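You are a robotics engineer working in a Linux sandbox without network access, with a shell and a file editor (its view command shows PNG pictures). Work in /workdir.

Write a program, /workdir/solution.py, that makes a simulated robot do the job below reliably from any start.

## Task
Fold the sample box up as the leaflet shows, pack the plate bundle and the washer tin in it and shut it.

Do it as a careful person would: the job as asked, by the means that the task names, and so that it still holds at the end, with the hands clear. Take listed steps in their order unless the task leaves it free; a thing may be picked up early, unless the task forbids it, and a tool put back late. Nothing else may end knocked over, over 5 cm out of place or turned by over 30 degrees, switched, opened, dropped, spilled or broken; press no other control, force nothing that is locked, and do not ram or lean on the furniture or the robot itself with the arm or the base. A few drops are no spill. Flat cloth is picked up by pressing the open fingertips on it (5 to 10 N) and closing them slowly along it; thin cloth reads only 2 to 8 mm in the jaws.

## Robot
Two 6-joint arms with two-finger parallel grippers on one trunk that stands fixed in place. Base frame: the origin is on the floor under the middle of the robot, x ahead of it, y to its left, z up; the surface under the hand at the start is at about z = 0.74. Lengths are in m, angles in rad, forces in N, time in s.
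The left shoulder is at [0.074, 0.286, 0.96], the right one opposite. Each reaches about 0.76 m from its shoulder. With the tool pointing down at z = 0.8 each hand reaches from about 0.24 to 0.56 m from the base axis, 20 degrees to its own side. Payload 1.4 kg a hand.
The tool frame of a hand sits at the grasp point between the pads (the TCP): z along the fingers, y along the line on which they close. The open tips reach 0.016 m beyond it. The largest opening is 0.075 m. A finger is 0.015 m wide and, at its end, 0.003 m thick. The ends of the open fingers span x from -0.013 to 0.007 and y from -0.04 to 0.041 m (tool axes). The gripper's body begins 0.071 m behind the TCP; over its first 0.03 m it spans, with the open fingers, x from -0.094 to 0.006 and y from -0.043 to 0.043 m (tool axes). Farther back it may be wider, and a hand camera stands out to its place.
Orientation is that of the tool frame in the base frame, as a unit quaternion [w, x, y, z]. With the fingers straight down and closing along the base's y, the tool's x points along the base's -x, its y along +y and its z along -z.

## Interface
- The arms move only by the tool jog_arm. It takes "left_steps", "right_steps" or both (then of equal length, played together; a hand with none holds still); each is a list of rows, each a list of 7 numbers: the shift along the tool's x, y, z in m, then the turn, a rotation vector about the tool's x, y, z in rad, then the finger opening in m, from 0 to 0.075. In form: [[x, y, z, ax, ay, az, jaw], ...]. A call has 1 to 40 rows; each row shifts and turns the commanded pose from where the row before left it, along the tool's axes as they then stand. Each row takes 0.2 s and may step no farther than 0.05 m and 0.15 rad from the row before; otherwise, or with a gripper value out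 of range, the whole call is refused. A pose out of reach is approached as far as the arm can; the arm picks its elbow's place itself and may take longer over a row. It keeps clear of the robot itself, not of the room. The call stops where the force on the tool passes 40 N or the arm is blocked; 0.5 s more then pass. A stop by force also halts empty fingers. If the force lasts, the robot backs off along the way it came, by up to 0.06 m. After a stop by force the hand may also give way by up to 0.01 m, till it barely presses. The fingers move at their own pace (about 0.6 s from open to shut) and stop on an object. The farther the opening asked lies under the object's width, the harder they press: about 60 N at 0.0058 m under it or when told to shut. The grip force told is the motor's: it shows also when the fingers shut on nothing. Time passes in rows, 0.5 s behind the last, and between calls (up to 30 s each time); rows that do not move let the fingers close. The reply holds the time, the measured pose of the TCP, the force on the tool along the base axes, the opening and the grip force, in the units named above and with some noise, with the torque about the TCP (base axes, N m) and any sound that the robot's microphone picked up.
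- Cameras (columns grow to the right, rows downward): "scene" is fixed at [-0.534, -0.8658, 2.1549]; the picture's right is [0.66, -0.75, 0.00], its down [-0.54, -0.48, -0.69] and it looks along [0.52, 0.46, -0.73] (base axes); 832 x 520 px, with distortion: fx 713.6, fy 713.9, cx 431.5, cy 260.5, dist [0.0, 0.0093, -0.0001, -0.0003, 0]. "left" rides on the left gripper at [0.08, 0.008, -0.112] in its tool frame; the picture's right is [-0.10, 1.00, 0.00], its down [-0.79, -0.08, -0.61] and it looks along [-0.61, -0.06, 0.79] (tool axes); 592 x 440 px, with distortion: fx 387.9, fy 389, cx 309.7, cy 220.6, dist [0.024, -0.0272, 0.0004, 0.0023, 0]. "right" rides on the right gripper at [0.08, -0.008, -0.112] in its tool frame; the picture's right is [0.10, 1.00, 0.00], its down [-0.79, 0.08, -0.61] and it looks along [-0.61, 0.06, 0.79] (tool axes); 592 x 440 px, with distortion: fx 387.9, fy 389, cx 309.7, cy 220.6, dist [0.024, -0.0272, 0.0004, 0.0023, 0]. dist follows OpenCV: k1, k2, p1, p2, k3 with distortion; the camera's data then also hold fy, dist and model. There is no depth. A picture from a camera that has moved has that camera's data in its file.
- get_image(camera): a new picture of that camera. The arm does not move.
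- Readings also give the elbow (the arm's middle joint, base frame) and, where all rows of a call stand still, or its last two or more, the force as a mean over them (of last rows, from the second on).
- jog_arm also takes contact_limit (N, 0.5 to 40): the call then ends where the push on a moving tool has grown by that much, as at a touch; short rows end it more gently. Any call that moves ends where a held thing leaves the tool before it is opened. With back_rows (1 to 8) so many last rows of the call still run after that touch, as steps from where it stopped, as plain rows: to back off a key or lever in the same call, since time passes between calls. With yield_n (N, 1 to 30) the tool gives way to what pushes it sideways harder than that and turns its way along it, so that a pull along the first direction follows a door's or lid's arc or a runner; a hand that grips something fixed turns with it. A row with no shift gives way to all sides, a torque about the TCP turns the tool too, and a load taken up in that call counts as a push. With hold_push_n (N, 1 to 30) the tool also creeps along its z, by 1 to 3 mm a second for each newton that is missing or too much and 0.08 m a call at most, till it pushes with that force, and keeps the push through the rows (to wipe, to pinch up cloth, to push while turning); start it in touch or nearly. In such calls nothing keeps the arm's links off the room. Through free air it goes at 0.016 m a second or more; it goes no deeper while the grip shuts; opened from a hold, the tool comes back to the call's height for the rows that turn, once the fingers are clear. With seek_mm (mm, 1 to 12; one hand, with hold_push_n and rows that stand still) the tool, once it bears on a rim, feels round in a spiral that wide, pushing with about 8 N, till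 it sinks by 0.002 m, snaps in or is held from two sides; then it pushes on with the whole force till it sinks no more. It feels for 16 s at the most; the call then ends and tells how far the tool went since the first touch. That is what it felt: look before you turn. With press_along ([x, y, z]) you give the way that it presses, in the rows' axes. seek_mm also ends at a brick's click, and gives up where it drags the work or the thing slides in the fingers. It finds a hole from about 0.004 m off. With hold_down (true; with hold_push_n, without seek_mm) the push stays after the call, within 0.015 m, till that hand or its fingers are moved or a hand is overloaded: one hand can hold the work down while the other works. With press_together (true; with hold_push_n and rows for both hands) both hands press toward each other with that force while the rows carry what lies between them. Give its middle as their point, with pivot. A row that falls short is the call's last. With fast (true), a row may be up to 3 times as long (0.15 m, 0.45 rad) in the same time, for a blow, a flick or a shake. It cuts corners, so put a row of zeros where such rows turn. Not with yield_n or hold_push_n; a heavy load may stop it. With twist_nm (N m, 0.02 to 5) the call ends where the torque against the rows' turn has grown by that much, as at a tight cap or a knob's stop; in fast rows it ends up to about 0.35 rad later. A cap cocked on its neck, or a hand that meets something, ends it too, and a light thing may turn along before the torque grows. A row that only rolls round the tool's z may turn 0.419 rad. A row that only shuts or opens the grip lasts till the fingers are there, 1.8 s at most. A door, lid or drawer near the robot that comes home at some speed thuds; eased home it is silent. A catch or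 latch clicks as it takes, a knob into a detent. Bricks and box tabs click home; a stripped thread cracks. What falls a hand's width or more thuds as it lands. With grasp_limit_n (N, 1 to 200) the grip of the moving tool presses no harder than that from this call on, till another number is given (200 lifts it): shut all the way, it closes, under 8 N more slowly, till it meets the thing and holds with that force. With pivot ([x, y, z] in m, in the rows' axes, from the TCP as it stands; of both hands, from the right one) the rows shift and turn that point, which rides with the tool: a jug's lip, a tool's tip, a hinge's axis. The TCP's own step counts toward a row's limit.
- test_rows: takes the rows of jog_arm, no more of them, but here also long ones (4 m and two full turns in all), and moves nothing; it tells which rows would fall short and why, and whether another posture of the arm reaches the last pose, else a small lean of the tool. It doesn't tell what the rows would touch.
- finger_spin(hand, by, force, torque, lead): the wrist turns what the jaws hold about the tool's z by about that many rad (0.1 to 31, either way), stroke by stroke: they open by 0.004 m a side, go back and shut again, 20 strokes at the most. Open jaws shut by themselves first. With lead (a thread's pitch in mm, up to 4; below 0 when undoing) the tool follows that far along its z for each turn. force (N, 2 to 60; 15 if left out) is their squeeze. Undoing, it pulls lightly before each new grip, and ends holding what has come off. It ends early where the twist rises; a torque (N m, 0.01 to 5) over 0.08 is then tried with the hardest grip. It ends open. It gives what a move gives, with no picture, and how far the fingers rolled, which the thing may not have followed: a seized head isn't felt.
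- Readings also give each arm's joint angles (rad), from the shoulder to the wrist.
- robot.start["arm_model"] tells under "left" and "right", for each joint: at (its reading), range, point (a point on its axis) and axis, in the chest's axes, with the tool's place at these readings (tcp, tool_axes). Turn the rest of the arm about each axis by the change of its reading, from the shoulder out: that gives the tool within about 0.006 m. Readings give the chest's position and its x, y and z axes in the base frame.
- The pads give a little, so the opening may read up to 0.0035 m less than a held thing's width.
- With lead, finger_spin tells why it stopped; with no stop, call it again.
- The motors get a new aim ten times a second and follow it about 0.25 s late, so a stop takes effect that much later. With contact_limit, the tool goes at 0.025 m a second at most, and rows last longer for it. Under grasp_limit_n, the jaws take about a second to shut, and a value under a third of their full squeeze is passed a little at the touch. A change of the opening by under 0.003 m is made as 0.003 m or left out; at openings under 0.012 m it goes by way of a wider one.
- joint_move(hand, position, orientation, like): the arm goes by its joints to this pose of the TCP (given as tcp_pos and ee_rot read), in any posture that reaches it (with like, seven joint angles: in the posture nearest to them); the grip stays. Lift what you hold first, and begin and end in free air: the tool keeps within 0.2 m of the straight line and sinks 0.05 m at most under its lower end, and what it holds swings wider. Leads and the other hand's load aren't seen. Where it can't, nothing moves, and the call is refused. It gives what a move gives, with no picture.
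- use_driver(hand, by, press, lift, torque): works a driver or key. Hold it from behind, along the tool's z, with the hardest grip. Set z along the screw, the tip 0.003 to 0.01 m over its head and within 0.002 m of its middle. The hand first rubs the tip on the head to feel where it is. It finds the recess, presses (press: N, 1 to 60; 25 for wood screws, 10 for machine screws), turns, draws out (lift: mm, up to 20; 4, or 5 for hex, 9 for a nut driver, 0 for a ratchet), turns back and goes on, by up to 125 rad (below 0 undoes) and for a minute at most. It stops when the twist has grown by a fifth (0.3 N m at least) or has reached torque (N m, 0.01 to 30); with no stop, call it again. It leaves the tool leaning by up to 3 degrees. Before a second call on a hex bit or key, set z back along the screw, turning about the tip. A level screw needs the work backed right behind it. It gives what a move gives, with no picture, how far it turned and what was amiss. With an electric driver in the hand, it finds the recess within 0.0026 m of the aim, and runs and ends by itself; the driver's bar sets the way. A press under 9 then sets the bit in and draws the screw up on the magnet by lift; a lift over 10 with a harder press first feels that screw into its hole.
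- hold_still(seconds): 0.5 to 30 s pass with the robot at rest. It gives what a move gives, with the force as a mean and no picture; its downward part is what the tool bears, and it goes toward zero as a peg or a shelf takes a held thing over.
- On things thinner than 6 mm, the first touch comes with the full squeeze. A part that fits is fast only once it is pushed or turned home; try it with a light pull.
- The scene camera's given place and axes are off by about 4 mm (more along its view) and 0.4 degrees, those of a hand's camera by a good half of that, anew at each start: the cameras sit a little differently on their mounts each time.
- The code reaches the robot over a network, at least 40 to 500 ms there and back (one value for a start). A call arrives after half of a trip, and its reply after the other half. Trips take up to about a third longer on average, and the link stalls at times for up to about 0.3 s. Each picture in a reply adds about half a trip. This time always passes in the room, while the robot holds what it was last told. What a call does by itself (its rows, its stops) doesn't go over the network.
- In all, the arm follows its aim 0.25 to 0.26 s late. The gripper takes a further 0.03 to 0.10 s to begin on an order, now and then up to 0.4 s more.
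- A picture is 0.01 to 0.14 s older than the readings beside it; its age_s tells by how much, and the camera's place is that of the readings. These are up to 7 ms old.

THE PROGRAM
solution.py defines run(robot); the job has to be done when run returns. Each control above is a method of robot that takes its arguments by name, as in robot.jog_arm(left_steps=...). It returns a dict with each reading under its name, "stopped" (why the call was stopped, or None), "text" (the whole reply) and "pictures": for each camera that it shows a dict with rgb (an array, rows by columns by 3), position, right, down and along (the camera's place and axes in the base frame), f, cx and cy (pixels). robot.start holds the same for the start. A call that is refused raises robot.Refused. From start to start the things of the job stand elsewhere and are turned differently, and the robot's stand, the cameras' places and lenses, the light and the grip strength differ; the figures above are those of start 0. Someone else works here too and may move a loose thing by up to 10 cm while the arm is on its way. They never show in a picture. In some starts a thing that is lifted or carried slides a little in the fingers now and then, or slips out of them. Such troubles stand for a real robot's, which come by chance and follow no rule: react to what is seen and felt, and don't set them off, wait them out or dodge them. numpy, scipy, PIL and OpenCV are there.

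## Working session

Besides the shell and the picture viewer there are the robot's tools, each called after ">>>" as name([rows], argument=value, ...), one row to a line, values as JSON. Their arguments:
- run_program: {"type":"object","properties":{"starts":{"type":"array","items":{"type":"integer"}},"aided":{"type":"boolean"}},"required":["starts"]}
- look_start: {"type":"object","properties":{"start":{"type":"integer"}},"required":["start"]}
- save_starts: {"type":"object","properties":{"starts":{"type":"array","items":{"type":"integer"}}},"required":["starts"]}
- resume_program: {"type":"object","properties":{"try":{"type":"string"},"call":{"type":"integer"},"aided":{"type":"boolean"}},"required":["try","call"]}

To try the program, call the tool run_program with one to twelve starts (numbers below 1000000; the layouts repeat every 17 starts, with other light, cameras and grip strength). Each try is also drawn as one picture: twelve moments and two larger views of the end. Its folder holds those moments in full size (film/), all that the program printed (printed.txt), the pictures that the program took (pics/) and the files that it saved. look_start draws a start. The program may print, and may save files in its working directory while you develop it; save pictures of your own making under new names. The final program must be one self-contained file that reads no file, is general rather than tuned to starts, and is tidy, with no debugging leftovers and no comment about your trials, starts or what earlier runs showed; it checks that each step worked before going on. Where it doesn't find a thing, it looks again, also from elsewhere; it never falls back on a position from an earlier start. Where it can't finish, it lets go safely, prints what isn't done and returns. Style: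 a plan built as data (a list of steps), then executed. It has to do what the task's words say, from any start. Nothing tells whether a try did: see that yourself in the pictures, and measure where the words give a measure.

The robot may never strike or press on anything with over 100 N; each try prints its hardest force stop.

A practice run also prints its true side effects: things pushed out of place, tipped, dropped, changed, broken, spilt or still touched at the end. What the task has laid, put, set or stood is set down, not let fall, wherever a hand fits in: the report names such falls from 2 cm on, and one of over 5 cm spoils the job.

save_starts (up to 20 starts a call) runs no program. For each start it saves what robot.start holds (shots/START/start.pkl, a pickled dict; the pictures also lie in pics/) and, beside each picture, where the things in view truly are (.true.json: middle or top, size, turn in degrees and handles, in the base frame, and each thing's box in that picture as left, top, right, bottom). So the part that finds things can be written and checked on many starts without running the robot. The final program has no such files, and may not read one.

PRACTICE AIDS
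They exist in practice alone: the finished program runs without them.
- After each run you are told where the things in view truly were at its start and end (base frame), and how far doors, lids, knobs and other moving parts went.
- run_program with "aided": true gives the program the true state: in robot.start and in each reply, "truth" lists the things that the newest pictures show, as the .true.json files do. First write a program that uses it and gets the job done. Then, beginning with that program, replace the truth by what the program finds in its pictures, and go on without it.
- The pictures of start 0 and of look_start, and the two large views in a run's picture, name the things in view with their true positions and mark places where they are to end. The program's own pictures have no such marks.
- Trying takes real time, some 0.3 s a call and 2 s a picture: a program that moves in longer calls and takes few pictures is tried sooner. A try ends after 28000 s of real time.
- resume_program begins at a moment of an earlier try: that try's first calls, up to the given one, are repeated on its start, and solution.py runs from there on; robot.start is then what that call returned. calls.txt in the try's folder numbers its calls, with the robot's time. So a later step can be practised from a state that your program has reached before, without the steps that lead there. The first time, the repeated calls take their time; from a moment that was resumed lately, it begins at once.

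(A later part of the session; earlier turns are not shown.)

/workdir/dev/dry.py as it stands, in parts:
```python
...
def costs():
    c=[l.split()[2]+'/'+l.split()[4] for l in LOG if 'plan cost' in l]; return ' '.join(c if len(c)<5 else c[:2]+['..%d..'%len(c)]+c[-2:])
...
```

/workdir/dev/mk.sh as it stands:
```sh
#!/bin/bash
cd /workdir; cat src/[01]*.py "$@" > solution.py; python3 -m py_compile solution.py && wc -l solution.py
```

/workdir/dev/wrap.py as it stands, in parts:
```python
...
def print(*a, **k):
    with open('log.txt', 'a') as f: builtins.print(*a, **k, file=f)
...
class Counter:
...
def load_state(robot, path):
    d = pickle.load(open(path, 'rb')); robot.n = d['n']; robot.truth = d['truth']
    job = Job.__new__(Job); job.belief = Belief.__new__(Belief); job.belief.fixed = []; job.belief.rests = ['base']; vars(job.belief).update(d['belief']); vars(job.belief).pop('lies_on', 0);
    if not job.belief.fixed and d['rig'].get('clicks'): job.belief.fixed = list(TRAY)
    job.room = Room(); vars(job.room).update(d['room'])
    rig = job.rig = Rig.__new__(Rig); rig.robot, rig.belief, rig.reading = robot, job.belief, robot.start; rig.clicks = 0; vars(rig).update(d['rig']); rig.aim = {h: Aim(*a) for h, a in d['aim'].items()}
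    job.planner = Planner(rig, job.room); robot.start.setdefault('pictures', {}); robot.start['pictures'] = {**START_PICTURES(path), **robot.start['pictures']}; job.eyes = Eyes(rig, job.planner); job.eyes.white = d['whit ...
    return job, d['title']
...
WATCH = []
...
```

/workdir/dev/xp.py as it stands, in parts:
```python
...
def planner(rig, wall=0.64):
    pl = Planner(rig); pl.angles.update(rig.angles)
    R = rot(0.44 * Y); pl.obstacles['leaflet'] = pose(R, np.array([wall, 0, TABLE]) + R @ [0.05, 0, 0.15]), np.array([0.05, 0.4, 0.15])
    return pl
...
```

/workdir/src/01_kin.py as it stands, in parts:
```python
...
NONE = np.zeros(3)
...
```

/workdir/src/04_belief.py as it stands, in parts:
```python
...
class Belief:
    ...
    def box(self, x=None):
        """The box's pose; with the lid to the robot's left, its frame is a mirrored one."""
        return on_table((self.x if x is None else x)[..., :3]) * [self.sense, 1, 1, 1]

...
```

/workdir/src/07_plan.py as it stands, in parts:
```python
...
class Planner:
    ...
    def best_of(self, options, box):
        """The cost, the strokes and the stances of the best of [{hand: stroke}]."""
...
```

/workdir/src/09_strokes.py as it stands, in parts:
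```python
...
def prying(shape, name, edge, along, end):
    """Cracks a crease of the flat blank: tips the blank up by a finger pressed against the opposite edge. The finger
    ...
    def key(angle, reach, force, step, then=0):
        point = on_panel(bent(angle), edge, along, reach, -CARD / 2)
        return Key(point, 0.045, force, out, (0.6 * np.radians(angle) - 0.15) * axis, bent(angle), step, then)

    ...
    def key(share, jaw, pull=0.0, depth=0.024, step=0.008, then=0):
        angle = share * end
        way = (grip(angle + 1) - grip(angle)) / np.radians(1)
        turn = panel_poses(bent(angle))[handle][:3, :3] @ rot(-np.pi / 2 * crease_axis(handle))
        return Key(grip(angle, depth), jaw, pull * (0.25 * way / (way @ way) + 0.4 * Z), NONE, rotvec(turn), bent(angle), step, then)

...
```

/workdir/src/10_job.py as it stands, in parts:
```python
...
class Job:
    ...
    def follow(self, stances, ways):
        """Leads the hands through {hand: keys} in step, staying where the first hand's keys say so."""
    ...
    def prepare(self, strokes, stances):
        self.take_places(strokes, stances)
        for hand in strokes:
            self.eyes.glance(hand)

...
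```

```bash
cd /workdir; cat src/07_plan.py; cat dev/x.py; cat dev/pry.py
```

```text
# ---------------------------------------------------------------- the table and what stands on it

class Room:
    """A map of the table: its near edge, the low things on it and the tall ones at the back, which lean away.
    The room beside the robot isn't seen; it counts as taken up to the shoulders' height."""

    CELL = 0.005
    XS, YS = np.arange(0.05, 0.95, CELL), np.arange(-0.8, 0.8, CELL)
    POINTS = grid(XS, YS, [TABLE])

    def __init__(self):
        self.edge, self.items = 0.33, {}
        self.tall = self.distances(self.POINTS[:, 0].reshape(len(self.XS), -1) > 0.45)
        self.low = np.ones_like(self.tall)

    def distances(self, taken):
        return distance_transform_edt(~taken) * self.CELL if taken.any() else np.ones(taken.shape)

    def from_blank(self, box):
        return self.distances((panel_at(apply(inv(box), self.POINTS)) >= 0).reshape(len(self.XS), -1))

    def draw(self, sights, box):
        """Makes the map from pictures: a spot is free if one of them shows wood there."""
        def cells(values):
            return np.reshape(values, (len(self.XS), -1))

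        def cleaned(mask, size):
            return cv2.morphologyEx(mask.astype(np.uint8), cv2.MORPH_OPEN, np.ones((size, size), np.uint8)) > 0

        plain, seen = (np.array([pick(layer(s), s.pixels(self.POINTS)) for s in sights]) for layer in (lambda s: s.layers['plain'], lambda s: s.free))
        wood = cleaned(cells(plain.min(0) < -0.5), 3)
        rows = wood[:, wood.sum(0) > 20]
        self.edge = np.percentile(self.XS[rows.argmax(0)], 15)
        free = wood | (self.from_blank(box) < 0.015) | (self.XS < self.edge + 0.02)[:, None]
        taken = cleaned(~free & ~self.about_items(), 5)
        white = cells(np.maximum(plain, 0).sum(0) > 0.6 * seen.sum(0))
        self.tall = self.distances(np.maximum.accumulate(cleaned(taken & white, 7), 0))
        self.low = self.distances(taken)

    def about_items(self):
        gaps = [block_gaps(as_balls(self.POINTS), *self.item_block(name)) for name in self.items]
        return (np.min(gaps + [np.ones(len(self.POINTS))], 0) < 0.02).reshape(self.low.shape)

    def free_about_items(self):
        self.low = self.distances((self.low == 0) & ~self.about_items())

    def on_brink(self, x, margin=0.0):
        """Whether a finger that lands there, to go for the card's edge, might catch on the table's instead."""
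        return np.abs(x - self.edge + 0.0055) < 0.0125 + margin

    def item_block(self, name):
        return on_table(self.items[name]) @ pose(p=0.008 * Z), np.array([ITEMS[name].length / 2, ITEMS[name].across / 2, 0.008])

    def lookup(self, field, x, y):
        return pick(field, np.stack([y - self.YS[0], x - self.XS[0]], -1) / self.CELL)

    def gap(self, balls):
        """The least distance of some balls from what stands on the table for good, and from the room beside the robot."""
        x, y, height, radius = np.moveaxis(balls - [0, 0, TABLE, 0], -1, 0)
        tall = np.maximum(0.9 * self.lookup(self.tall, x - 0.45 * height, y), height - 0.28)
        low = np.maximum(self.lookup(self.low, x, y), height - 0.045)
        beside = np.max([x - self.edge, 0.49 - np.abs(y), height - 0.225], 0)
        return (np.min([tall, low, beside], 0) - radius).min(-1)

    def item_gap(self, balls, but=()):
        gaps = [block_gaps(balls, *self.item_block(name)).min(-1) for name in self.items if name not in but]
        return np.min(gaps, 0) if gaps else np.ones(balls.shape[:-2])


# ---------------------------------------------------------------- choosing how to hold the hands, and how to get there

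Key = namedtuple('Key', 'point jaw force finger tilt shape step then', defaults=(NONE, NONE, NONE, None, 0.02, 0))
Key.__doc__ = """A moment of a stroke, in the box's frame: where the finger on the side `finger` ends (or the middle between
both), the force exerted, a turn added to the hand's stance, the box's shape by then, the length of a row on the way there,
and how many seconds to stay (or FEEL: to take the height felt there as the table's)."""
FEEL = -1
Stroke = namedtuple('Stroke', 'keys stances costs touches leave', defaults=((), ()))
Stroke.__doc__ = """Keys, the stances to choose from with their costs, what the fingers may touch, and the keys to let go with."""

GAZE = unit([-0.45, 0, 0.9])
PARK = {h: Aim(tips_at(frame(0.2 * X - Z, -X - 0.6 * SIDE[h] * Y), np.array([0.34, 0.48 * SIDE[h], 1.0])), 0.075) for h in SIDE}
EASY, HARD, IMPOSSIBLE = 12, 18, 100


def key_across(stance, key):
    return key.jaw / 2 * np.sign(stance[..., 1] @ key.finger)


def key_pose(box, stance, key):
    R = rot(key.tilt) @ stance
    lowest_corner = np.maximum(0.008 * R[..., 2:, 0], -0.002 * R[..., 2:, 0])
    return box @ tips_at(R, key.point + lowest_corner * Z, key_across(stance, key)) * [1, np.linalg.det(box), 1, 1]


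def strain(gap, wanted):
    return 3 * np.maximum(0, 1 - gap / wanted) ** 2 + IMPOSSIBLE * (gap < 0)


def crossing(shapes, other_shapes):
    """The cost of two arms passing through these shapes in step."""
    gap = min(ball_gap(shapes, other_shapes).min(), ball_gap(shapes[1:] + shapes[:-1], other_shapes[1:] + other_shapes[:-1]).min() / 2) - 0.004
    return strain(gap, 0.026) + 2 * strain(gap, 0.009)


class Planner:
    """Knows what stands in the arms' way. With a whim it also chooses what is not quite the best, to try something new."""

    def __init__(self, rig, room):
        self.rig, self.belief, self.room = rig, rig.belief, room
        self.whim, self.dice = 0.0, np.random.default_rng(0)

    def room_gap(self, balls):
        return np.minimum(self.room.gap(balls), trunk_gap(balls) - 0.008)

    def work_gap(self, balls, box, shape=None, touches=()):
        """The gap to table, box and items; the finger ends may touch, and whole fingers the things named."""
        index, count = np.arange(balls.shape[-2]), len(FINGER)
        ends = (index < 2 * count) & (FINGER[index % count, 2] > -0.004) & bool(touches)
        gap = np.minimum((balls[..., ~ends, 2] - balls[..., ~ends, 3] - TABLE).min(-1), self.room.item_gap(balls, touches))
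        lowest = (balls[..., 2] - balls[..., 3]).reshape(-1, len(index)).min(0)
        for name, (T, half) in zip(PANELS, panel_blocks(box, shape or self.belief.shape)):
            used = ~(index < 2 * count if name in touches else ends) & (lowest < T[2, 3] + np.abs(T[2, :3]) @ half + 0.03)
            if used.any():
                gap = np.minimum(gap, block_gaps(balls[..., used, :], T, half).min(-1))
        return gap

    def free_gap(self, balls):
        gaps = [self.work_gap(balls, self.belief.box(), {**self.belief.shape, 'held': name}) for name in self.belief.rests]
        return np.min([self.room_gap(balls)] + gaps, 0)

    def resting(self, hand):
        return self.belief.body(hand, self.rig.q[hand], self.rig.aim[hand].jaw)

    def shapes(self, hand, q, jaw, commanded=None):
        """An arm's true shape, and the one that the robot keeps the other arm out of."""
        return self.belief.body(hand, q, jaw), arm_balls(hand, q if commanded is None else commanded, jaw, GUARDED_FOREARM)

    def swing_gap(self, stroke, box):
        """How near the parts of the box that rise in a stroke come to the trunk and the room."""
        outlines = np.array([box_outline(key.shape or self.belief.shape)[EDGE_CUT][::2] for key in stroke.keys])
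        points = np.linspace(outlines[:-1], outlines[1:], 4).reshape(-1, 3)
        balls = as_balls(apply(box, np.vstack([Z, points[points[:, 2] > 0.05]])), 0.004)
        return min(trunk_gap(balls), self.room.gap(balls))

    def rate(self, hand, stroke, box, keep=40):
        """The best stances for a stroke, their costs, and the arm's shape at each key, as it is and as it is commanded."""
        poses = np.stack([key_pose(box, stroke.stances, key) for key in stroke.keys], 1)
        q, margin = self.belief.joints(hand, poses)
        extra, share = lead(hand, q, np.array([box[:3, :3] @ key.force for key in stroke.keys]), END)
        asked = q + extra
        spare = np.minimum(asked - LIMITS[:, 0], LIMITS[:, 1] - asked).min(-1)
        cost = stroke.costs + 8 * (1 - share.min(1)) ** 2 + strain(np.minimum(margin, spare + 0.1).min(1) - 0.04, 0.2)
        cost += IMPOSSIBLE * any(key.force[2] < -8 and apply(box, key.point)[0] < self.room.edge + 0.008 for key in stroke.keys)
        cost += HARD * any(key.then == FEEL and self.room.on_brink(apply(box, key.point)[0]) for key in stroke.keys)
        cost += self.whim * self.dice.random(len(cost))
        fit = np.argsort(cost)[:5 * keep]
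        room, work, shapes = 1.0, 1.0, []
        for i, key in enumerate(stroke.keys):
            balls, ahead = arm_balls(hand, ik(hand, poses[fit, i])[0], key.jaw), arm_balls(hand, asked[fit, i], key.jaw, GUARDED_FOREARM)
            room = np.minimum(room, np.minimum(self.room_gap(balls), trunk_gap(ahead) - 0.006))
            work = np.minimum(work, self.work_gap(balls, box, key.shape, stroke.touches))
            shapes.append(np.concatenate([balls, ahead], 1).astype(np.float32))
        cost = cost[fit] + strain(room, 0.025) + strain(work, 0.008)
        best = np.argsort(cost)[:keep]
        return stroke.stances[fit[best]], cost[best], np.stack(shapes, 1)[best]

    def choose(self, strokes, box, worst=IMPOSSIBLE):
        """The cost and the stances of {hand: stroke}. A second hand stays at its last key if it is one that lets go later;
        else both go in step."""
        (hand, stroke), *rest = strokes.items()
        stances, costs, shapes = self.rate(hand, stroke, box)
        costs += strain(self.swing_gap(stroke, box), 0.01)
        if not rest or costs.min() >= worst:
            return costs.min(), {hand: stances[costs.argmin()]}
        others, other_costs, other_shapes = self.rate(*rest[0], box, 80)
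        if rest[0][1].leave:
            count = len(stroke.keys)
            shapes, other_shapes = shapes[:, [0, -1, *range(count)]], other_shapes[:, [0, 0] + [-1] * count]
        bounds = costs[:, None] + other_costs + strain(ball_gap(shapes[:, None, ::4, ::7], other_shapes[:, ::4, ::7]).min(-1) - 0.004, 0.026)
        best = worst, None
        for i, j in zip(*np.unravel_index(np.argsort(bounds, None)[:200], bounds.shape)):
            if bounds[i, j] < best[0]:
                cost = costs[i] + other_costs[j] + crossing(shapes[i], other_shapes[j])
                best = min(best, (cost, {hand: stances[i], OTHER[hand]: others[j]}), key=lambda b: b[0])
        return best

    def best_of(self, options, box):
        """The cost, the strokes and the stances of the best of [{hand: stroke}]."""
        best = IMPOSSIBLE, None, None
        for strokes in options:
            cost, stances = self.choose(strokes, box, best[0])
            if cost < best[0]:
                best = cost, strokes, stances
            if best[0] < 0.4:
                break
        return best

    def aim(self, stance, key):
        box = self.belief.box()
        force = box[:3, :3] @ key.force
        if key.point[2] < 0.004 and apply(box, key.point)[0] < self.room.edge + 0.004:
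            force = force * [1, 1, 0]
        return Aim(key_pose(box, stance, key), key.jaw, force, END + self.belief.sense * key_across(stance, key) * Y, key.step)

    def viewpoints(self, hand, target, views, jaw, other):
        """The poses from which a hand's camera looks at a point, for views as in CALIBRATIONS, their postures and costs."""
        azimuths, distances, leans, cants = views.T[..., None]
        R = frame(-Z + 0 * leans, rot(azimuths * SIDE[hand] * Z) @ X) @ rot(leans * Y) @ rot(cants * SIDE[hand] * X)
        T = pose(R, target - distances * (R @ GAZE) - R @ self.belief.lens(hand)[:3, 3])
        q, margin = self.belief.joints(hand, T)
        balls = arm_balls(hand, ik(hand, T)[0], jaw)
        cost = strain(margin - 0.05, 0.2) + strain(self.free_gap(balls) - 0.015, 0.03)
        if other:
            cost += strain(ball_gap(balls, arm_balls(OTHER[hand], ik(OTHER[hand], other.pose)[0], other.jaw)) - 0.02, 0.06)
        return T, q, cost

    def viewpoint(self, hand, target, view, other):
        """A free aim close to that of a view."""
        changes = grid(np.arange(-4, 5) * 0.25, [0, 0.04, 0.08, 0.13], [-0.15, 0, 0.15, 0.3], [0])
        T, _, cost = self.viewpoints(hand, target, changes + view, 0.075, other)
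        cost += changes ** 2 @ [1, 40, 6, 0]
        return Aim(T[cost.argmin()], 0.075) if cost.min() < IMPOSSIBLE else PARK[hand]

    def slack(self, hand, paths, jaw, other):
        """By how much each path is clearer than it has to be; toward its ends it need be no clearer than they are."""
        shapes = self.shapes(hand, paths, max(jaw, self.rig.aim[hand].jaw))
        apart = np.minimum(*map(ball_gap, shapes, other))
        gaps = np.min([self.free_gap(shapes[0]), apart, 3 * apart - 0.024], 0)
        share, wanted = np.linspace(0, 1, gaps.shape[-1]), 0.045 if self.rig.carrying == hand else 0.025
        ends = np.minimum(wanted, gaps[..., [0, -1]] - 0.2 * np.abs(gaps[..., [0, -1]])) - wanted
        return (gaps - wanted + 0.002 - ends[..., :1] * ramp(share, 0.25, 0) - ends[..., 1:] * ramp(share, 0.75, 1)).min(-1)

    def route(self, hand, goal, jaw):
        """Postures that lead clear of everything to the goal, straight or by way of one between; None if there are none."""
        rig, start, share = self.rig, self.rig.q[hand], np.linspace(0, 1, 25)[:, None]
        other = self.shapes(OTHER[hand], rig.q[OTHER[hand]], rig.jaw[OTHER[hand]], ik(OTHER[hand], rig.sent[OTHER[hand]])[0])
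        if min(map(ball_gap, self.shapes(hand, goal, jaw), other)) < 0.003:
            return None
        if self.slack(hand, start + share * (goal - start), jaw, other) > 0:
            return [start, goal]
        best = -0.012, None
        for spread in (0.15, 0.25, 0.35, 0.5, 0.7):
            vias = (start + goal) / 2 + spread * (self.dice.normal(size=(30, 6)) * [0.7, 0.7, 0.7, 1, 0.7, 0.7] + [0, -1, 0, 0, 0, 0])
            vias = np.clip(vias, LIMITS[:, 0] + 0.15, LIMITS[:, 1] - 0.15)
            vias = vias[ik(hand, fk(hand, vias))[1] > 0.1, None]
            slack = self.slack(hand, start + ramp(share, 0, 0.5) * (vias - start) + ramp(share, 0.5, 1) * (goal - vias), jaw, other)
            best = max(best, (slack.max(), [start, vias[slack.argmax(), 0], goal]), key=lambda b: b[0])
            if best[0] > 0:
                break
        return best[1]

    def travel(self, aims):
        """Brings the hands to {hand: aim}: together if the straight ways are free, else one after the other."""
        rig, legs = self.rig, list(aims.items())
        if len(aims) == 2:
            paths = joint_paths({h: [rig.q[h], self.belief.joints(h, aim.pose)[0]] for h, aim in legs})
            if all(self.slack(h, paths[h], aim.jaw, self.shapes(OTHER[h], paths[OTHER[h]], 0.075)) > 0 for h, aim in legs):
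                return rig.swing(paths, aims)
        aside = OTHER[legs[0][0]]
        for order in (legs, legs[::-1], [(aside, PARK[aside])] + legs):
            for hand, aim in order:
                if rig.aim[hand] is not aim:
                    postures = self.route(hand, self.belief.joints(hand, aim.pose)[0], aim.jaw)
                    if postures is None:
                        break
                    rig.swing(joint_paths({hand: postures}), {hand: aim})
            else:
                return
        raise Failure('a hand finds no free way')
def run(robot):
    job, _ = load_state(Counter(robot), '/workdir/runs/111_start42/state0053.pkl')
    WATCH[:] = ['far side', 'near side']
    options = job.pairs(('front', 'lid'), [prying(job.belief.shape, 'far side', 'near side', along, 46) for along in (0, -0.03)])
    strokes, stances = job.choose(options)
    (hand, stroke), (other, hold) = strokes.items()
    job.prepare(strokes, stances)
    job.follow(stances, {other: hold.keys})
    n = len(stroke.keys)
    for upto in (n - 8, n - 7, n - 6, n - 5):
        print('=== upto', upto - n)
        job.follow(stances, {hand: stroke.keys[:upto]})
        peek(job.rig, [hand, other])
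        print(job.rig.robot.truth.get(tname('near side', job.belief.sense), {}).get('centre'))
        k = stroke.keys
        back = [key._replace(then=0) for key in k[n - 8:upto - 1][::-1]] + [k[n - 9]._replace(force=NONE, point=k[n - 9].point + [0.012, 0, 0.004]), k[0]]
        job.follow(stances, {hand: back})
import glob,re,sys
num=lambda s:[float(x) for x in re.findall(r'-?\d+\.?\d*',s)]
for f in sorted(glob.glob('/workdir/runs/*/log.txt')):
    if int(f.split('/')[3][:3])<int(sys.argv[1]): continue
    t=open(f).read()
    for m in re.finditer(r'=== [^\n]*crack the (?:far|first) side attempt (\d)\n(.*?)(?====|END)',t,re.S):
        b=m.group(2); pl=[l for l in b.split('\n') if 'plan cost' in l and 'of 4' in l and '{' in l]
        L=[l for l in b.split('\n') if ' aim ' in l]
        k=[i for i,l in enumerate(L) if abs(abs(num(l.split('aim')[1])[0])-149.8)<0.2 and num(l.split('aim')[1])[2]<10]
        if not pl or not k or len(L)<k[0]+2 or '~#' in b: continue
        v=[num(l.split('aim')[1]) for l in L[k[0]:k[0]+2]]; st=num(pl[-1].split('{')[1]); a=re.findall(r'\b[fn]s (-?\d+)',b)
        print(f.split('/')[3].replace('_start','/'),m.group(1),pl[-1].split('{')[1][1],'%d'%v[0][1],'z',st[:3],'xz%+.2f'%st[5],'feel z%+.1f F%.0f'%(v[0][5],v[0][8]),'top x%+.0f y%+.0f z%+.0f'%tuple(v[1][3:6]),'SLIP' if abs(v[1][3])>20 else '',a[-1] if a else 0)
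```

```bash
cd /workdir; python3 dev/pry.py 95 | tail -70; cat src/06_rig.py
```

```text
111/37 0 l -30 z [0.0, -0.64, -0.76] xz-0.64 feel z+2.7 F10 top x-3 y+4 z-6  15
111/40 0 r 0 z [-0.05, -0.48, -0.88] xz-0.48 feel z+2.0 F8 top x-44 y+6 z-17 SLIP 0
111/40 1 r -30 z [0.0, -0.64, -0.76] xz-0.64 feel z+3.2 F9 top x-2 y+6 z-11  16
111/42 0 r 0 z [-0.05, -0.48, -0.88] xz-0.48 feel z+3.5 F9 top x-44 y+6 z-15 SLIP 0
111/42 1 r 0 z [-0.06, -0.56, -0.83] xz-0.56 feel z+3.4 F11 top x-43 y+9 z-18 SLIP 0
111/42 2 r 0 z [0.06, -0.64, -0.76] xz-0.64 feel z+3.4 F10 top x-33 y+14 z-21 SLIP 9
111/45 0 l 0 z [0.0, 0.64, -0.76] xz-0.64 feel z+1.7 F7 top x+4 y+3 z+1  17
111/55 0 l 0 z [-0.06, 0.64, -0.76] xz-0.64 feel z+0.6 F6 top x+1 y+1 z-1  17
111/61 0 l 0 z [0.0, 0.3, -0.96] xz+0.30 feel z+0.1 F6 top x+2 y-1 z+2  18
111/66 1 l -30 z [-0.06, -0.64, -0.76] xz-0.64 feel z+2.8 F7 top x+31 y+3 z-22 SLIP 22
111/83 0 l -30 z [-0.06, -0.64, -0.76] xz-0.64 feel z+2.6 F8 top x-1 y+0 z-2  35


# ---------------------------------------------------------------- moving the arms

MOST_LEAD = 0.1, 0.29
Aim = namedtuple('Aim', 'pose jaw force at step', defaults=(NONE, END, 0.02))


def tips_at(R, point, across=0.0):
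    """The tool pose that puts the finger ends (or the point that far across them) there."""
    return pose(R, point - R @ END - R[..., 1] * np.asarray(across)[..., None])


def shifted(aim, shift):
    return aim._replace(pose=pose(p=shift) @ aim.pose)


def blend(A, B, share):
    """Poses between A and B; the finger ends go straight."""
    R = A[:3, :3] @ rot(share[:, None] * rotvec(A[:3, :3].T @ B[:3, :3]))
    a, b = apply(A, END), apply(B, END)
    return tips_at(R, a + share[:, None] * (b - a))


def lead(hand, q, force, at):
    """How far the joints must be asked beyond their places for a point of the tool to exert a force, and what share
    of the force they can be asked for."""
    frames = chain(hand, q)
    point = frames[6][..., :3, 3] + (frames[6][..., :3, :3] @ at[..., None])[..., 0]
    extra = torques(frames, point, force) * (1 / STIFFNESS + FLEX)
    change = fk(hand, q + extra) - frames[6]
    far, turned = np.linalg.norm(change[..., :3, 3], axis=-1), np.linalg.norm(change[..., :3, :3], axis=(-1, -2)) / np.sqrt(2)
    share = 1 / np.maximum(1, np.maximum(far / MOST_LEAD[0], turned / MOST_LEAD[1]))
    return extra * share[..., None], share


def joint_paths(ways):
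    """Postures, a row apart, that lead each hand of {hand: [postures]} through its own, all ending together."""
    marks = {h: np.r_[0, np.cumsum(np.abs(np.diff(qs, axis=0) * [1.4, 1.4, 1.4, 1, 1, 1]).max(1) + 1e-6)] for h, qs in ways.items()}
    share = np.linspace(0, 1, 2 + int(max(m[-1] for m in marks.values()) / 0.12))
    return {h: np.stack([np.interp(share * marks[h][-1], marks[h], q) for q in np.transpose(qs)], 1) for h, qs in ways.items()}


class Rig:
    """Moves the soft arms to true poses: it asks for as much more as friction and the wanted force take up."""

    def __init__(self, robot, belief):
        self.robot, self.belief, self.reading, self.carrying, self.clicks = robot, belief, robot.start, None, 0
        self.jaw = {h: min(0.075, self.opening(h)) for h in SIDE}
        self.sent, self.q, self.lag, self.aim = {}, {}, {}, {}
        self.settle()

    def call(self, control, **arguments):
        self.reading = getattr(self.robot, control)(**arguments)
        self.clicks += sum(line.count('click') for line in self.reading['text'].split('\n') if line.startswith('heard'))

    def opening(self, hand):
        return self.reading[hand + '_grip_width']

    def joints(self, hand):
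        return ik(hand, read_pose(self.reading, hand))[0]

    def tool(self, hand):
        load = STIFFNESS * (ik(hand, self.sent[hand])[0] - self.joints(hand))
        return self.belief.tool(hand, self.joints(hand) - FLEX * load)

    def miss(self, hand):
        """How far the working finger's end is from where it is meant to be."""
        aim = self.aim[hand]
        return apply(self.tool(hand), aim.at) - apply(aim.pose, aim.at)

    def anchor(self, hand):
        """Makes the commanded pose that of the readings."""
        T = self.sent[hand] = read_pose(self.reading, hand)
        x, y, z, w = Rotation.from_matrix(T[:3, :3]).as_quat()
        with suppress(self.robot.Refused):
            self.call('joint_move', hand=hand, position=T[:3, 3].tolist(), orientation=[w, x, y, z])

    def settle(self):
        """Takes the arms as they stand."""
        for h in SIDE:
            self.anchor(h)
            self.q[h], self.lag[h] = ik(h, self.sent[h])[0], np.zeros(6)
            self.aim[h] = Aim(self.belief.tool(h, self.q[h]), self.jaw[h])

    def commands(self, hand, qs, loads):
        out = []
        for q, extra in zip(qs, lead(hand, qs, loads[:, :3], loads[:, 3:])[0]):
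            self.lag[hand] = np.clip(self.lag[hand] + 4 * (q - self.q[hand]), -DEAD_BAND, DEAD_BAND)
            self.q[hand] = q
            out.append(np.clip(q + extra + self.lag[hand], LIMITS[:, 0] + 0.01, LIMITS[:, 1] - 0.01))
        return fk(hand, np.array(out))

    def rows(self, goals):
        """Splits {hand: [(pose, opening)]} into rows: the goal's number, {hand: row} and {hand: pose after it}."""
        at = {h: self.sent[h] for h in goals}
        for number, goal in enumerate(zip(*goals.values())):
            steps = [as_vector(inv(at[h]) @ T) for h, (T, _) in zip(goals, goal)]
            count = 1 + int(max(max(np.linalg.norm(s[:3]) / 0.045, np.linalg.norm(s[3:]) / 0.14) for s in steps))
            for poses in zip(*(blend(at[h], T, np.arange(1, count + 1) / count) for h, (T, _) in zip(goals, goal))):
                row = {h: as_vector(inv(at[h]) @ T).tolist() + [float(jaw)] for h, T, (_, jaw) in zip(goals, poses, goal)}
                at = dict(zip(goals, poses))
                yield number, row, at

    def send(self, goals, **options):
        """Commands {hand: [(pose, opening)]}. A stop because card left a grip drops the push of both hands;
        that is taken up again."""
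        rows = list(self.rows(goals))
        for first in range(0, len(rows), 40):
            part = rows[first:first + 40]
            self.call('jog_arm', **{h + '_steps': [row[h] for _, row, _ in part] for h in goals}, **options)
            why = self.reading['stopped'] or ('out of reach' if 'out of reach' in self.reading['text'] else None)
            stop_row = re.search(r'in row (\d+)', why or '')
            number, row, at = part[min(int(stop_row.group(1)), len(part)) - 1 if stop_row else -1]
            for h in goals:
                self.sent[h], self.jaw[h] = at[h], row[h][6]
            if why and 'left the tool' in why and not self.carrying:
                pushes = {h: [(self.sent[h], self.jaw[h])] * 2 for h in SIDE}
                for h in SIDE:
                    self.anchor(h)
                self.send(pushes)
                return self.send({h: goal[number:] for h, goal in goals.items()}, **options)
            if why:
                self.settle()
                raise Failure('an arm was stopped: ' + why)

    def move(self, ways, **options):
        """Leads the hands through {hand: [aims]} in straight lines, in step with each other."""
        poses, jaws, loads = ({h: [] for h in ways} for _ in range(3))
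        at = dict(self.aim)
        for aims in zip(*ways.values()):
            count = np.ceil(max(max(np.linalg.norm(apply(aim.pose, END) - apply(at[h].pose, END)) / aim.step,
                                    np.linalg.norm(as_vector(inv(at[h].pose) @ aim.pose)[3:]) / 0.12,
                                    np.linalg.norm(aim.force - at[h].force) / 3, 1) for h, aim in zip(ways, aims)))
            share = np.arange(1, count + 1) / count
            for h, aim in zip(ways, aims):
                now, at[h] = at[h], aim
                poses[h] += list(blend(now.pose, aim.pose, share))
                jaws[h] += list(now.jaw + share * (aim.jaw - now.jaw))
                loads[h] += list(np.linspace(np.r_[now.force, now.at], np.r_[aim.force, aim.at], len(share) + 1)[1:])
        postures = {h: self.belief.joints(h, np.array(poses[h])) for h in ways}
        if min(margin.min() for _, margin in postures.values()) < 0:
            raise Failure('a hand cannot reach')
        self.aim = at
        self.send({h: list(zip(self.commands(h, postures[h][0], np.array(loads[h])), jaws[h])) for h in ways}, **options)

    def swing(self, paths, aims):
        """Leads the hands by their joints along {hand: postures} to {hand: aim}."""
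        self.aim = {**self.aim, **aims}
        self.send({h: [(T, aims[h].jaw) for T in self.commands(h, qs[1:], np.zeros((len(qs) - 1, 6)))] for h, qs in paths.items()})

    def grip(self, hand, jaw, rows=4, **options):
        """Opens or shuts the fingers where they stand."""
        self.aim[hand] = self.aim[hand]._replace(jaw=jaw)
        self.send({hand: [(self.sent[hand], jaw)] * rows}, **options)
        return self.opening(hand)

    def wait(self, seconds):
        self.call('hold_still', seconds=seconds)
```

```bash
cd /workdir; python3 dev/pry.py 70 | awk '{print}' | cut -c1-110 | tail -60; ls runs | tail -70 | tr '\n' ' '; grep -n "CARD\b.*=\|^END\|^FINGER\|DEAD_BAND =" src/0[1-4]*.py | head; cat dev/wrap.py | head -120
```

```text
111/37 0 l -30 z [0.0, -0.64, -0.76] xz-0.64 feel z+2.7 F10 top x-3 y+4 z-6  15
111/40 0 r 0 z [-0.05, -0.48, -0.88] xz-0.48 feel z+2.0 F8 top x-44 y+6 z-17 SLIP 0
111/40 1 r -30 z [0.0, -0.64, -0.76] xz-0.64 feel z+3.2 F9 top x-2 y+6 z-11  16
111/42 0 r 0 z [-0.05, -0.48, -0.88] xz-0.48 feel z+3.5 F9 top x-44 y+6 z-15 SLIP 0
111/42 1 r 0 z [-0.06, -0.56, -0.83] xz-0.56 feel z+3.4 F11 top x-43 y+9 z-18 SLIP 0
111/42 2 r 0 z [0.06, -0.64, -0.76] xz-0.64 feel z+3.4 F10 top x-33 y+14 z-21 SLIP 9
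111/45 0 l 0 z [0.0, 0.64, -0.76] xz-0.64 feel z+1.7 F7 top x+4 y+3 z+1  17
111/55 0 l 0 z [-0.06, 0.64, -0.76] xz-0.64 feel z+0.6 F6 top x+1 y+1 z-1  17
111/61 0 l 0 z [0.0, 0.3, -0.96] xz+0.30 feel z+0.1 F6 top x+2 y-1 z+2  18
111/66 1 l -30 z [-0.06, -0.64, -0.76] xz-0.64 feel z+2.8 F7 top x+31 y+3 z-22 SLIP 22
111/83 0 l -30 z [-0.06, -0.64, -0.76] xz-0.64 feel z+2.6 F8 top x-1 y+0 z-2  35
086_start14 086_start15 086_start16 086_start9 087_start16 088_start14 088_start15 088_start3 088_start6 089_start0 089_start15 089_start16 089_start2 090_start15 091_start2 092_start2 093_start2 094_start14 095_start14 096_start14 097_start2 098_start10 098_start11 098_start15 098_start2 098_start20 098_start4 098_start5 098_start8 099_start4 100_start15 100_start19 100_start22 100_start26 100_start27 100_start29 100_start32 100_start4 101_start15 102_start15 103_start15 104_start15 105_start17 105_start18 105_start20 105_start24 105_start30 105_start32 105_start33 105_start49 106_start32 107_start49 108_start18 109_start32 110_start18 111_start37 111_start40 111_start42 111_start45 111_start55 111_start61 111_start66 111_start83 112_start83 113_start83 114_start83 115_start83 116_start83 117_start83 118_start42 src/01_kin.py:98:DEAD_BAND = np.array([0.002, 0.007, 0.005, 0.005, 0.004, 0.003])
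src/01_kin.py:103:END = np.array([0.0025, 0, TIP])
src/02_body.py:17:FINGER = np.vstack([row_of_balls([0.003, 0.002, 0.013], [0.0, 0.008, -0.064], 0.003, 0.009, 9),
src/03_card.py:6:CARD = 0.003


# ================================================================ development wrapper
import pickle, time, os, traceback
np.set_printoptions(precision=1, suppress=True, linewidth=220)
import builtins
def print(*a, **k):
    with open('log.txt', 'a') as f: builtins.print(*a, **k, file=f)
if os.environ.get('OFFLINE'): print = builtins.print
class Counter:
    def __init__(s, r, n=0): s.r, s.n, s.start, s.Refused, s.truth, s.t, s.fresh, s.when = r, n, r.start, r.Refused, {}, 0, {}, {}
    def __getattr__(s, k):
        f = getattr(s.r, k)
        def g(**kw):
            s.n += 1
            try: r = f(**kw)
            except s.Refused as e: print('  !! #%d refused' % s.n, k, str(e)[:150]); raise
            s.t = r.get('time', s.t)
            if r.get('stopped'): print('  !! #%d' % s.n, r['stopped'][:100])
            for l in r['text'].split('\n'):
                if any(w in l.lower() for w in ('sound', 'click', 'thud', 'hear', 'crack', 'out of reach')): print('  ** #%d' % s.n, l[:120])
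            if k == 'get_image': s.fresh = things(r); s.truth.update(s.fresh); s.when.update({n: s.n for n in s.fresh})
            return r
        return g
def things(r):
    t = r.get('truth') or []
    return {x['name']: x for x in (t['things'] if isinstance(t, dict) else t)}
def tname(n, sense):
    if n == 'base': return 'sample box'
    a, b = ('right', 'left') if sense > 0 else ('left', 'right')
    return 'sample box ' + n.replace('wing', 'lid wing').replace('flap', 'lid flap').replace('near', a).replace('far', b)
def ab(n): return ''.join(w[0] for w in n.split()) if ' ' in n else n
def truth_angles(t, sense): return {n: t[tname(n, sense)]['now'] for n in CREASES if tname(n, sense) in t}
def truth_place(belief, t, angles):
    P = panel_poses({**belief.shape, **angles}); A = []; W = []
    for n, p in PANELS.items():
        if tname(n, belief.sense) in t:
            x = t[tname(n, belief.sense)]
            A.append((apply(P[p.parent], p.hinge)[:2] if p.parent else np.zeros(2)) * [belief.sense, 1]); W.append(x.get('pivot', x['centre'])[:2])
    if len(A) < 3: return None
    A = np.array(A) @ [1, 1j]; W = np.array(W) @ [1, 1j]
    r = ((W - W.mean()) * (A - A.mean()).conj()).sum(); r /= abs(r); c = W.mean() - r * A.mean()
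    return np.array([c.real, c.imag, belief.x[2] + (np.angle(r) - belief.x[2] + np.pi) % (2 * np.pi) - np.pi])
SIGHTS = []
_sight = Eyes.sight
def sight_logged(self, hand):
    before = pickle.dumps(self.belief.__dict__); s = _sight(self, hand); s.n = self.rig.robot.n; s.truth = dict(self.rig.robot.fresh)
    pickle.dump(dict(belief=before, hand=hand, n=s.n, white=self.white[hand], jaw=self.rig.opening(hand), other=self.planner.resting(OTHER[hand]), truth=s.truth,
                     items=dict(self.room.items), picture={k: v for k, v in s.picture.items() if k != 'rgb'}), open('sight%04d.pkl' % s.n, 'wb'))
    return s
Eyes.sight = sight_logged
_register = Eyes.register
def register_logged(self, sight, *a, **k):
    b = self.belief; tip = apply(inv(b.lens(sight.hand)), END); V = sight.view(); t0 = time.process_time()
    fit = _register(self, sight, *a, **k)
    d = (apply(inv(sight.view()), tip) - apply(inv(V), tip)) * 1000
    print('    fit #%d %s' % (sight.n, sight.hand[0]), '%d/%d' % (fit.found.sum(), fit.shown.sum()) if fit else 'NONE', d, '%.1fs' % (time.process_time() - t0))
    return fit
Eyes.register = register_logged
_best = Planner.best_of
def best_logged(self, options, box):
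    t0 = time.process_time(); r = _best(self, options, box)
    print('    plan cost %.1f' % r[0], 'option', [o is r[1] for o in options].index(True) if r[1] else None, 'of', len(options), {h[0]: (R[:, 2].round(2).tolist(), R[:, 0].round(2).tolist()) for h, R in (r[2] or {}).items()} if r[1] else '', 'at', box[:2, 3] * 1000, '%.1fs' % (time.process_time() - t0))
    return r
Planner.best_of = best_logged
_move = Rig.move
def move_logged(self, ways, **k):
    _move(self, ways, **k); B = inv(self.belief.box())
    for h in ways:
        a = self.aim[h]
        print('      #%d %s' % (self.robot.n, h[0]), 'aim', apply(B @ a.pose, a.at) * 1000, 'miss', B[:3, :3] @ self.miss(h) * 1000, 'F', B[:3, :3] @ self.reading[h + '_contact_force'], 'w%.1f' % (self.opening(h) * 1000))
Rig.move = move_logged
_grip = Rig.grip
def grip_logged(self, hand, jaw, *a, **k):
    w = _grip(self, hand, jaw, *a, **k); print('      #%d %s grip %.0f -> %.1f' % (self.robot.n, hand[0], jaw * 1000, w * 1000)); return w
Rig.grip = grip_logged
_stock = Job.take_stock
def stock_logged(self):
    d = self.doubts is not None and self.station is not None
    try: _stock(self)
    finally:
        if d: report(self.rig, self.room)
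Job.take_stock = stock_logged
_spot = Eyes.spot
def spot_logged(self, name, sights, near=None):
    r = _spot(self, name, sights, near); t = self.rig.robot.truth.get(name)
    print('    spot #%d' % self.rig.robot.n, name, self.room.items[name] * [1000, 1000, 57.3] if r else None, t and (t['centre'], t['yaw'], t.get('tilt'))); return r
Eyes.spot = spot_logged
RIG = ('jaw', 'sent', 'q', 'lag', 'aim', 'carrying', 'clicks')
def save_state(job, title):
    rig = job.rig
    d = dict(title=title, n=rig.robot.n, belief=vars(job.belief), room=vars(job.room), white=job.eyes.white, truth=rig.robot.truth,
             rig={k: getattr(rig, k) for k in RIG if k != 'aim'}, aim={h: tuple(a) for h, a in rig.aim.items()},
             job={k: v for k, v in vars(job).items() if k not in ('belief', 'room', 'rig', 'planner', 'eyes', 'way_back')})
    if not os.environ.get('OFFLINE'): pickle.dump(d, open('state%04d.pkl' % rig.robot.n, 'wb'))
def START_PICTURES(path):
    import glob; out = {}
    for f in sorted(glob.glob('/workdir/runs/*_start%s/sight0*.pkl' % path.split('_start')[1].split('/')[0]))[-40:]:
        d = pickle.load(open(f, 'rb')); out[d['hand']] = dict(d['picture'], rgb=np.zeros((440, 592, 3), np.uint8))
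    return out
def load_state(robot, path):
    d = pickle.load(open(path, 'rb')); robot.n = d['n']; robot.truth = d['truth']
    job = Job.__new__(Job); job.belief = Belief.__new__(Belief); job.belief.fixed = []; job.belief.rests = ['base']; vars(job.belief).update(d['belief']); vars(job.belief).pop('lies_on', 0);
    if not job.belief.fixed and d['rig'].get('clicks'): job.belief.fixed = list(TRAY)
    job.room = Room(); vars(job.room).update(d['room'])
    rig = job.rig = Rig.__new__(Rig); rig.robot, rig.belief, rig.reading = robot, job.belief, robot.start; rig.clicks = 0; vars(rig).update(d['rig']); rig.aim = {h: Aim(*a) for h, a in d['aim'].items()}
    job.planner = Planner(rig, job.room); robot.start.setdefault('pictures', {}); robot.start['pictures'] = {**START_PICTURES(path), **robot.start['pictures']}; job.eyes = Eyes(rig, job.planner); job.eyes.white = d['white']; job.way_back = None; job.tows = 0; vars(job).update(d['job'])
    return job, d['title']
class Enough(Exception): pass
def logged_plan(stop=None):
    def wrap(step):
        def action(job, *a):
            save_state(job, step.title)
            if step.title == stop: raise Enough
            print('=== #%d %.0fs' % (job.rig.robot.n, job.rig.robot.t), step.title, 'attempt', job.attempt); step.action(job, *a)
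            if step.action is Job.survey: report(job.rig, job.room); print('edge %.3f station' % job.room.edge, job.station * [1000, 1000, 57.3]); save_map(job.room)
        return step._replace(action=action)
    return [wrap(s) for s in make_plan()]
def dev_run(robot, stop=None, resume=None, tries=None):
    robot = Counter(robot); plan = logged_plan(stop); first = 0
```

```bash
cd /workdir; sed -i "s/ and 'of 4' in l and/ and/" dev/pry.py; python3 dev/pry.py 80 | cut -c1-110 | tail -50; grep -n -A14 "crack the f[a-z]* side attempt 0" runs/105_start17/log.txt | cut -c1-170 | head -30
```

```text
108/18 1 r 0 z [0.0, -0.64, -0.76] xz-0.64 feel z+3.3 F7 top x-4 y+5 z-1  0
108/18 1 r -30 z [0.0, -0.64, -0.76] xz-0.64 feel z+2.3 F12 top x-4 y+7 z-1  0
108/18 1 r 0 z [0.0, -0.56, -0.83] xz-0.56 feel z+2.6 F12 top x-3 y+5 z-2  1
108/18 1 r -30 z [0.0, -0.56, -0.83] xz-0.56 feel z+2.5 F6 top x-4 y+6 z-0  2
108/18 1 r 0 z [0.06, -0.56, -0.83] xz-0.56 feel z+2.6 F6 top x-4 y+3 z-1  2
109/32 1 r 0 z [0.0, 0.3, -0.96] xz+0.30 feel z+0.3 F6 top x-3 y-0 z+1  0
109/32 1 r -30 z [0.0, 0.3, -0.96] xz+0.30 feel z+0.8 F8 top x-2 y-1 z+1  0
109/32 1 r 0 z [0.03, 0.29, -0.96] xz+0.30 feel z+0.3 F7 top x-4 y-0 z+2  0
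110/18 1 r 0 z [0.0, -0.64, -0.76] xz-0.64 feel z+2.9 F6 top x-3 y+6 z-2  0
110/18 1 r 0 z [0.0, -0.64, -0.76] xz-0.64 feel z+3.3 F8 top x-3 y+5 z-2  0
110/18 1 r 0 z [0.0, -0.64, -0.76] xz-0.64 feel z+2.6 F8 top x-3 y+4 z-2  1
110/18 1 r 0 z [0.0, -0.64, -0.76] xz-0.64 feel z+2.4 F6 top x-5 y+3 z+0  2
110/18 1 r 0 z [0.0, -0.64, -0.76] xz-0.64 feel z+2.8 F8 top x-5 y+3 z+0  3
111/37 0 l -30 z [0.0, -0.64, -0.76] xz-0.64 feel z+2.7 F10 top x-3 y+4 z-6  15
111/40 0 r 0 z [-0.05, -0.48, -0.88] xz-0.48 feel z+2.0 F8 top x-44 y+6 z-17 SLIP 0
111/40 1 r -30 z [0.0, -0.64, -0.76] xz-0.64 feel z+3.2 F9 top x-2 y+6 z-11  16
111/42 0 r 0 z [-0.05, -0.48, -0.88] xz-0.48 feel z+3.5 F9 top x-44 y+6 z-15 SLIP 0
111/42 1 r 0 z [-0.06, -0.56, -0.83] xz-0.56 feel z+3.4 F11 top x-43 y+9 z-18 SLIP 0
111/42 2 r 0 z [0.06, -0.64, -0.76] xz-0.64 feel z+3.4 F10 top x-33 y+14 z-21 SLIP 9
111/45 0 l 0 z [0.0, 0.64, -0.76] xz-0.64 feel z+1.7 F7 top x+4 y+3 z+1  17
111/55 0 l 0 z [-0.06, 0.64, -0.76] xz-0.64 feel z+0.6 F6 top x+1 y+1 z-1  17
111/61 0 l 0 z [0.0, 0.3, -0.96] xz+0.30 feel z+0.1 F6 top x+2 y-1 z+2  18
111/66 1 l -30 z [-0.06, -0.64, -0.76] xz-0.64 feel z+2.8 F7 top x+31 y+3 z-22 SLIP 22
111/83 0 l -30 z [-0.06, -0.64, -0.76] xz-0.64 feel z+2.6 F8 top x-1 y+0 z-2  35
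62:=== #38 86s crack the far side attempt 0
63-    plan cost 0.2 option 2 of 4 {'r': ([0.0, -0.56, -0.83], [0.0, 0.83, -0.56]), 'l': ([0.06, 0.19, -0.98], [0.27, 0.94, 0.2])} at [404.9 120.9] 1.1s
64-    fit #41 r 57/61 [-1.6 -0.6  0.7] 0.1s
65-    fit #42 l 33/34 [ 1.1 -1.5  0.5] 0.1s
66-      #43 l aim [-107.5   -0.     4.6] miss [ 2.1 -0.4  2.2] F [ 1.6 -0.2 24.8] w30.1
67-      #44 r aim [150.8  -0.    1.1] miss [1.3 0.5 1.9] F [0.3 1.3 5.5] w45.0
68-      #45 r aim [141.8  -0.    3. ] miss [-2.7  3.3  0.2] F [6.9 2.2 1.2] w45.4
69-      #47 r aim [ 73.2  -0.  167.6] miss [-1.9  2.3 -4.3] F [ 5.5 -0.7  2.8] w45.4
70-      #49 r aim [147.7  -0.  120.5] miss [ 0.8 -0.1 -0.8] F [-0.2  0.3 -0.5] w45.0
71-      #50 l aim [-107.5   -0.    74.6] miss [ 1.3 -0.7 -1.2] F [ 1.5 -0.  -0.1] w30.1
72-    fit #52 l 123/145 [ 2.   2.7 -0.8] 0.1s
73-    fit #53 r 136/145 [ 0.1 -2.9 -0.4] 0.1s
74-  #53 136s cpu13  base [406.8 120.8 180.6] err [11.1 -6.  -0.9] tilt 0
75-      fs 16(17)
76-=== #53 136s stand the far side up attempt 0
```

```bash
cd /workdir; cat > dev/x.py <<'EOF'
def run(robot):
    job, _ = load_state(Counter(robot), '/workdir/runs/111_start42/state0053.pkl')
    WATCH[:] = ['far side', 'near side']
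    for want in (0, 1, -1, 0, 1, -1):
        pairs = []
        for along in (0, -0.03):
            s, h = prying(job.belief.shape, 'far side', 'near side', along, 46)
            m = (np.sign(np.round(s.stances[:, 0, 2], 2)) == want) & (s.stances[:, 2, 0] < -0.4)
            pairs.append((s._replace(stances=s.stances[m], costs=s.costs[m]), h))
        cost, strokes, stances = job.planner.best_of(job.pairs(('front', 'lid'), pairs), job.belief.box())
        print('=== want', want, cost)
        if strokes is None: continue
        (hand, stroke), (other, hold) = strokes.items()
        job.prepare(strokes, stances)
        job.follow(stances, {other: hold.keys})
        n = len(stroke.keys); upto = n - 6
        job.follow(stances, {hand: stroke.keys[:upto]})
        k = stroke.keys
        back = [key._replace(then=0) for key in k[n - 8:upto - 1][::-1]] + [k[n - 9]._replace(force=NONE, point=k[n - 9].point + [0.012, 0, 0.004]), k[0]]
        job.follow(stances, {hand: back})
        job.follow(stances, {other: hold.leave})
EOF
dev/mk.sh dev/wrap.py dev/x.py
```

```text
2481 solution.py
```

>>> resume_program(try="111_start42", call=53)

```text
start 42: the program ran to its end; ended at 271 s after 49 calls; force stops 0; side effects: none; picture: runs/119_start42/film.png
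truly, at the start (base frame, m): sample box middle [0.358, 0.105, 0.741], turned 162.0 degrees; plate bundle middle [0.372, -0.386, 0.748], turned 29.0 degrees; sample box inside top [0.358, 0.103, 0.743], turned 162.0 degrees; washer tin middle [0.518, -0.299, 0.748], turned -108.0 degrees; sample box back wall middle [0.324, 0.001, 0.741], turned to -0.0 degrees (shut 90.0, open 0.0); sample box right side middle [0.249, 0.14, 0.741], turned to -0.0 degrees (shut 90.0, open 0.0); sample box right back ear middle [0.216, 0.038, 0.741], turned to 0.0 degrees (shut 90.0, open 0.0); sample box front wall middle [0.392, 0.209, 0.741], turned to -0.0 degrees (shut 90.0, open 0.0); sample box left side middle [0.467, 0.069, 0.741], turned to -0.0 degrees (shut 90.0, open 0.0); sample box left back ear middle [0.433, -0.033, 0.741], turned to 0.0 degrees (shut 90.0, open 0.0); sample box right front ear middle [0.283, 0.242, 0.741], turned to -0.0 degrees (shut 90.0, open 0.0); sample box wall top middle [0.401, 0.238, 0.741], turned to -0.0 degrees (shut 90.0, open 0.0); sample box lid middle [0.292, -0.098, 0.741], turned to -0.0 degrees (shut 90.0, open 0.0); sample box left front ear middle [0.5, 0.172, 0.741], turned to -0.0 degrees (shut 90.0, open 0.0); sample box inner wall middle [0.411, 0.267, 0.741], turned to -0.0 degrees (shut 90.0, open 0.0); sample box right lid wing middle [0.193, -0.069, 0.741], turned to 0.0 degrees (shut 90.0, open 0.0)
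truly, at the end (base frame, m): sample box middle [0.399, 0.106, 0.742], turned -179.0 degrees; plate bundle middle [0.372, -0.386, 0.748], turned 29.0 degrees; sample box inside top [0.4, 0.105, 0.743], turned -179.0 degrees; sample box right side middle [0.285, 0.105, 0.742], turned to -0.0 degrees (shut 90.0, open 0.0); sample box left side middle [0.514, 0.108, 0.742], turned to 0.2 degrees (shut 90.0, open 0.0); sample box right back ear middle [0.287, -0.002, 0.742], turned to 0.1 degrees (shut 90.0, open 0.0); sample box left front ear middle [0.512, 0.215, 0.742], turned to 0.2 degrees (shut 90.0, open 0.0); sample box right front ear middle [0.284, 0.213, 0.742], turned to 0.0 degrees (shut 90.0, open 0.0); sample box left back ear middle [0.515, 0.0, 0.742], turned to 0.2 degrees (shut 90.0, open 0.0); sample box front wall middle [0.398, 0.216, 0.742], turned to 0.9 degrees (shut 90.0, open 0.0); sample box back wall middle [0.401, -0.003, 0.742], turned to 0.0 degrees (shut 90.0, open 0.0); sample box wall top middle [0.398, 0.247, 0.742], turned to -0.0 degrees (shut 90.0, open 0.0); sample box inner wall middle [0.398, 0.277, 0.743], turned to -0.0 degrees (shut 90.0, open 0.0); sample box left lid wing middle [0.505, -0.109, 0.742], turned to 1.4 degrees (shut 90.0, open 0.0); sample box lid middle [0.402, -0.107, 0.742], turned to -0.0 degrees (shut 90.0, open 0.0); folding leaflet middle [0.729, -0.04, 0.873], turned -104.0 degrees
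truly, parts that move: sample box back wall turns from 90 (shut) to 0 (open) degrees: -0 at the start, -0 to 4.4 on the way, 0 at the end; sample box right side turns from 90 (shut) to 0 (open) degrees: -0 at the start, -0.1 to 5.4 on the way, -0 at the end; sample box right back ear turns from 90 (shut) to 0 (open) degrees: 0 at the start, 0 to 0.2 on the way, 0.1 at the end; sample box front wall turns from 90 (shut) to 0 (open) degrees: -0 at the start, -0 to 1.8 on the way, 0.9 at the end; sample box left side turns from 90 (shut) to 0 (open) degrees: -0 at the start, -0 to 15.1 on the way, 0.2 at the end; sample box left back ear turns from 90 (shut) to 0 (open) degrees: 0 at the start, 0 to 0.2 on the way, 0.2 at the end; sample box right front ear turns from 90 (shut) to 0 (open) degrees: -0 at the start, -0 to -0 on the way, 0 at the end; sample box wall top turns from 90 (shut) to 0 (open) degrees: -0 at the start, -0 to -0 on the way, -0 at the end
```

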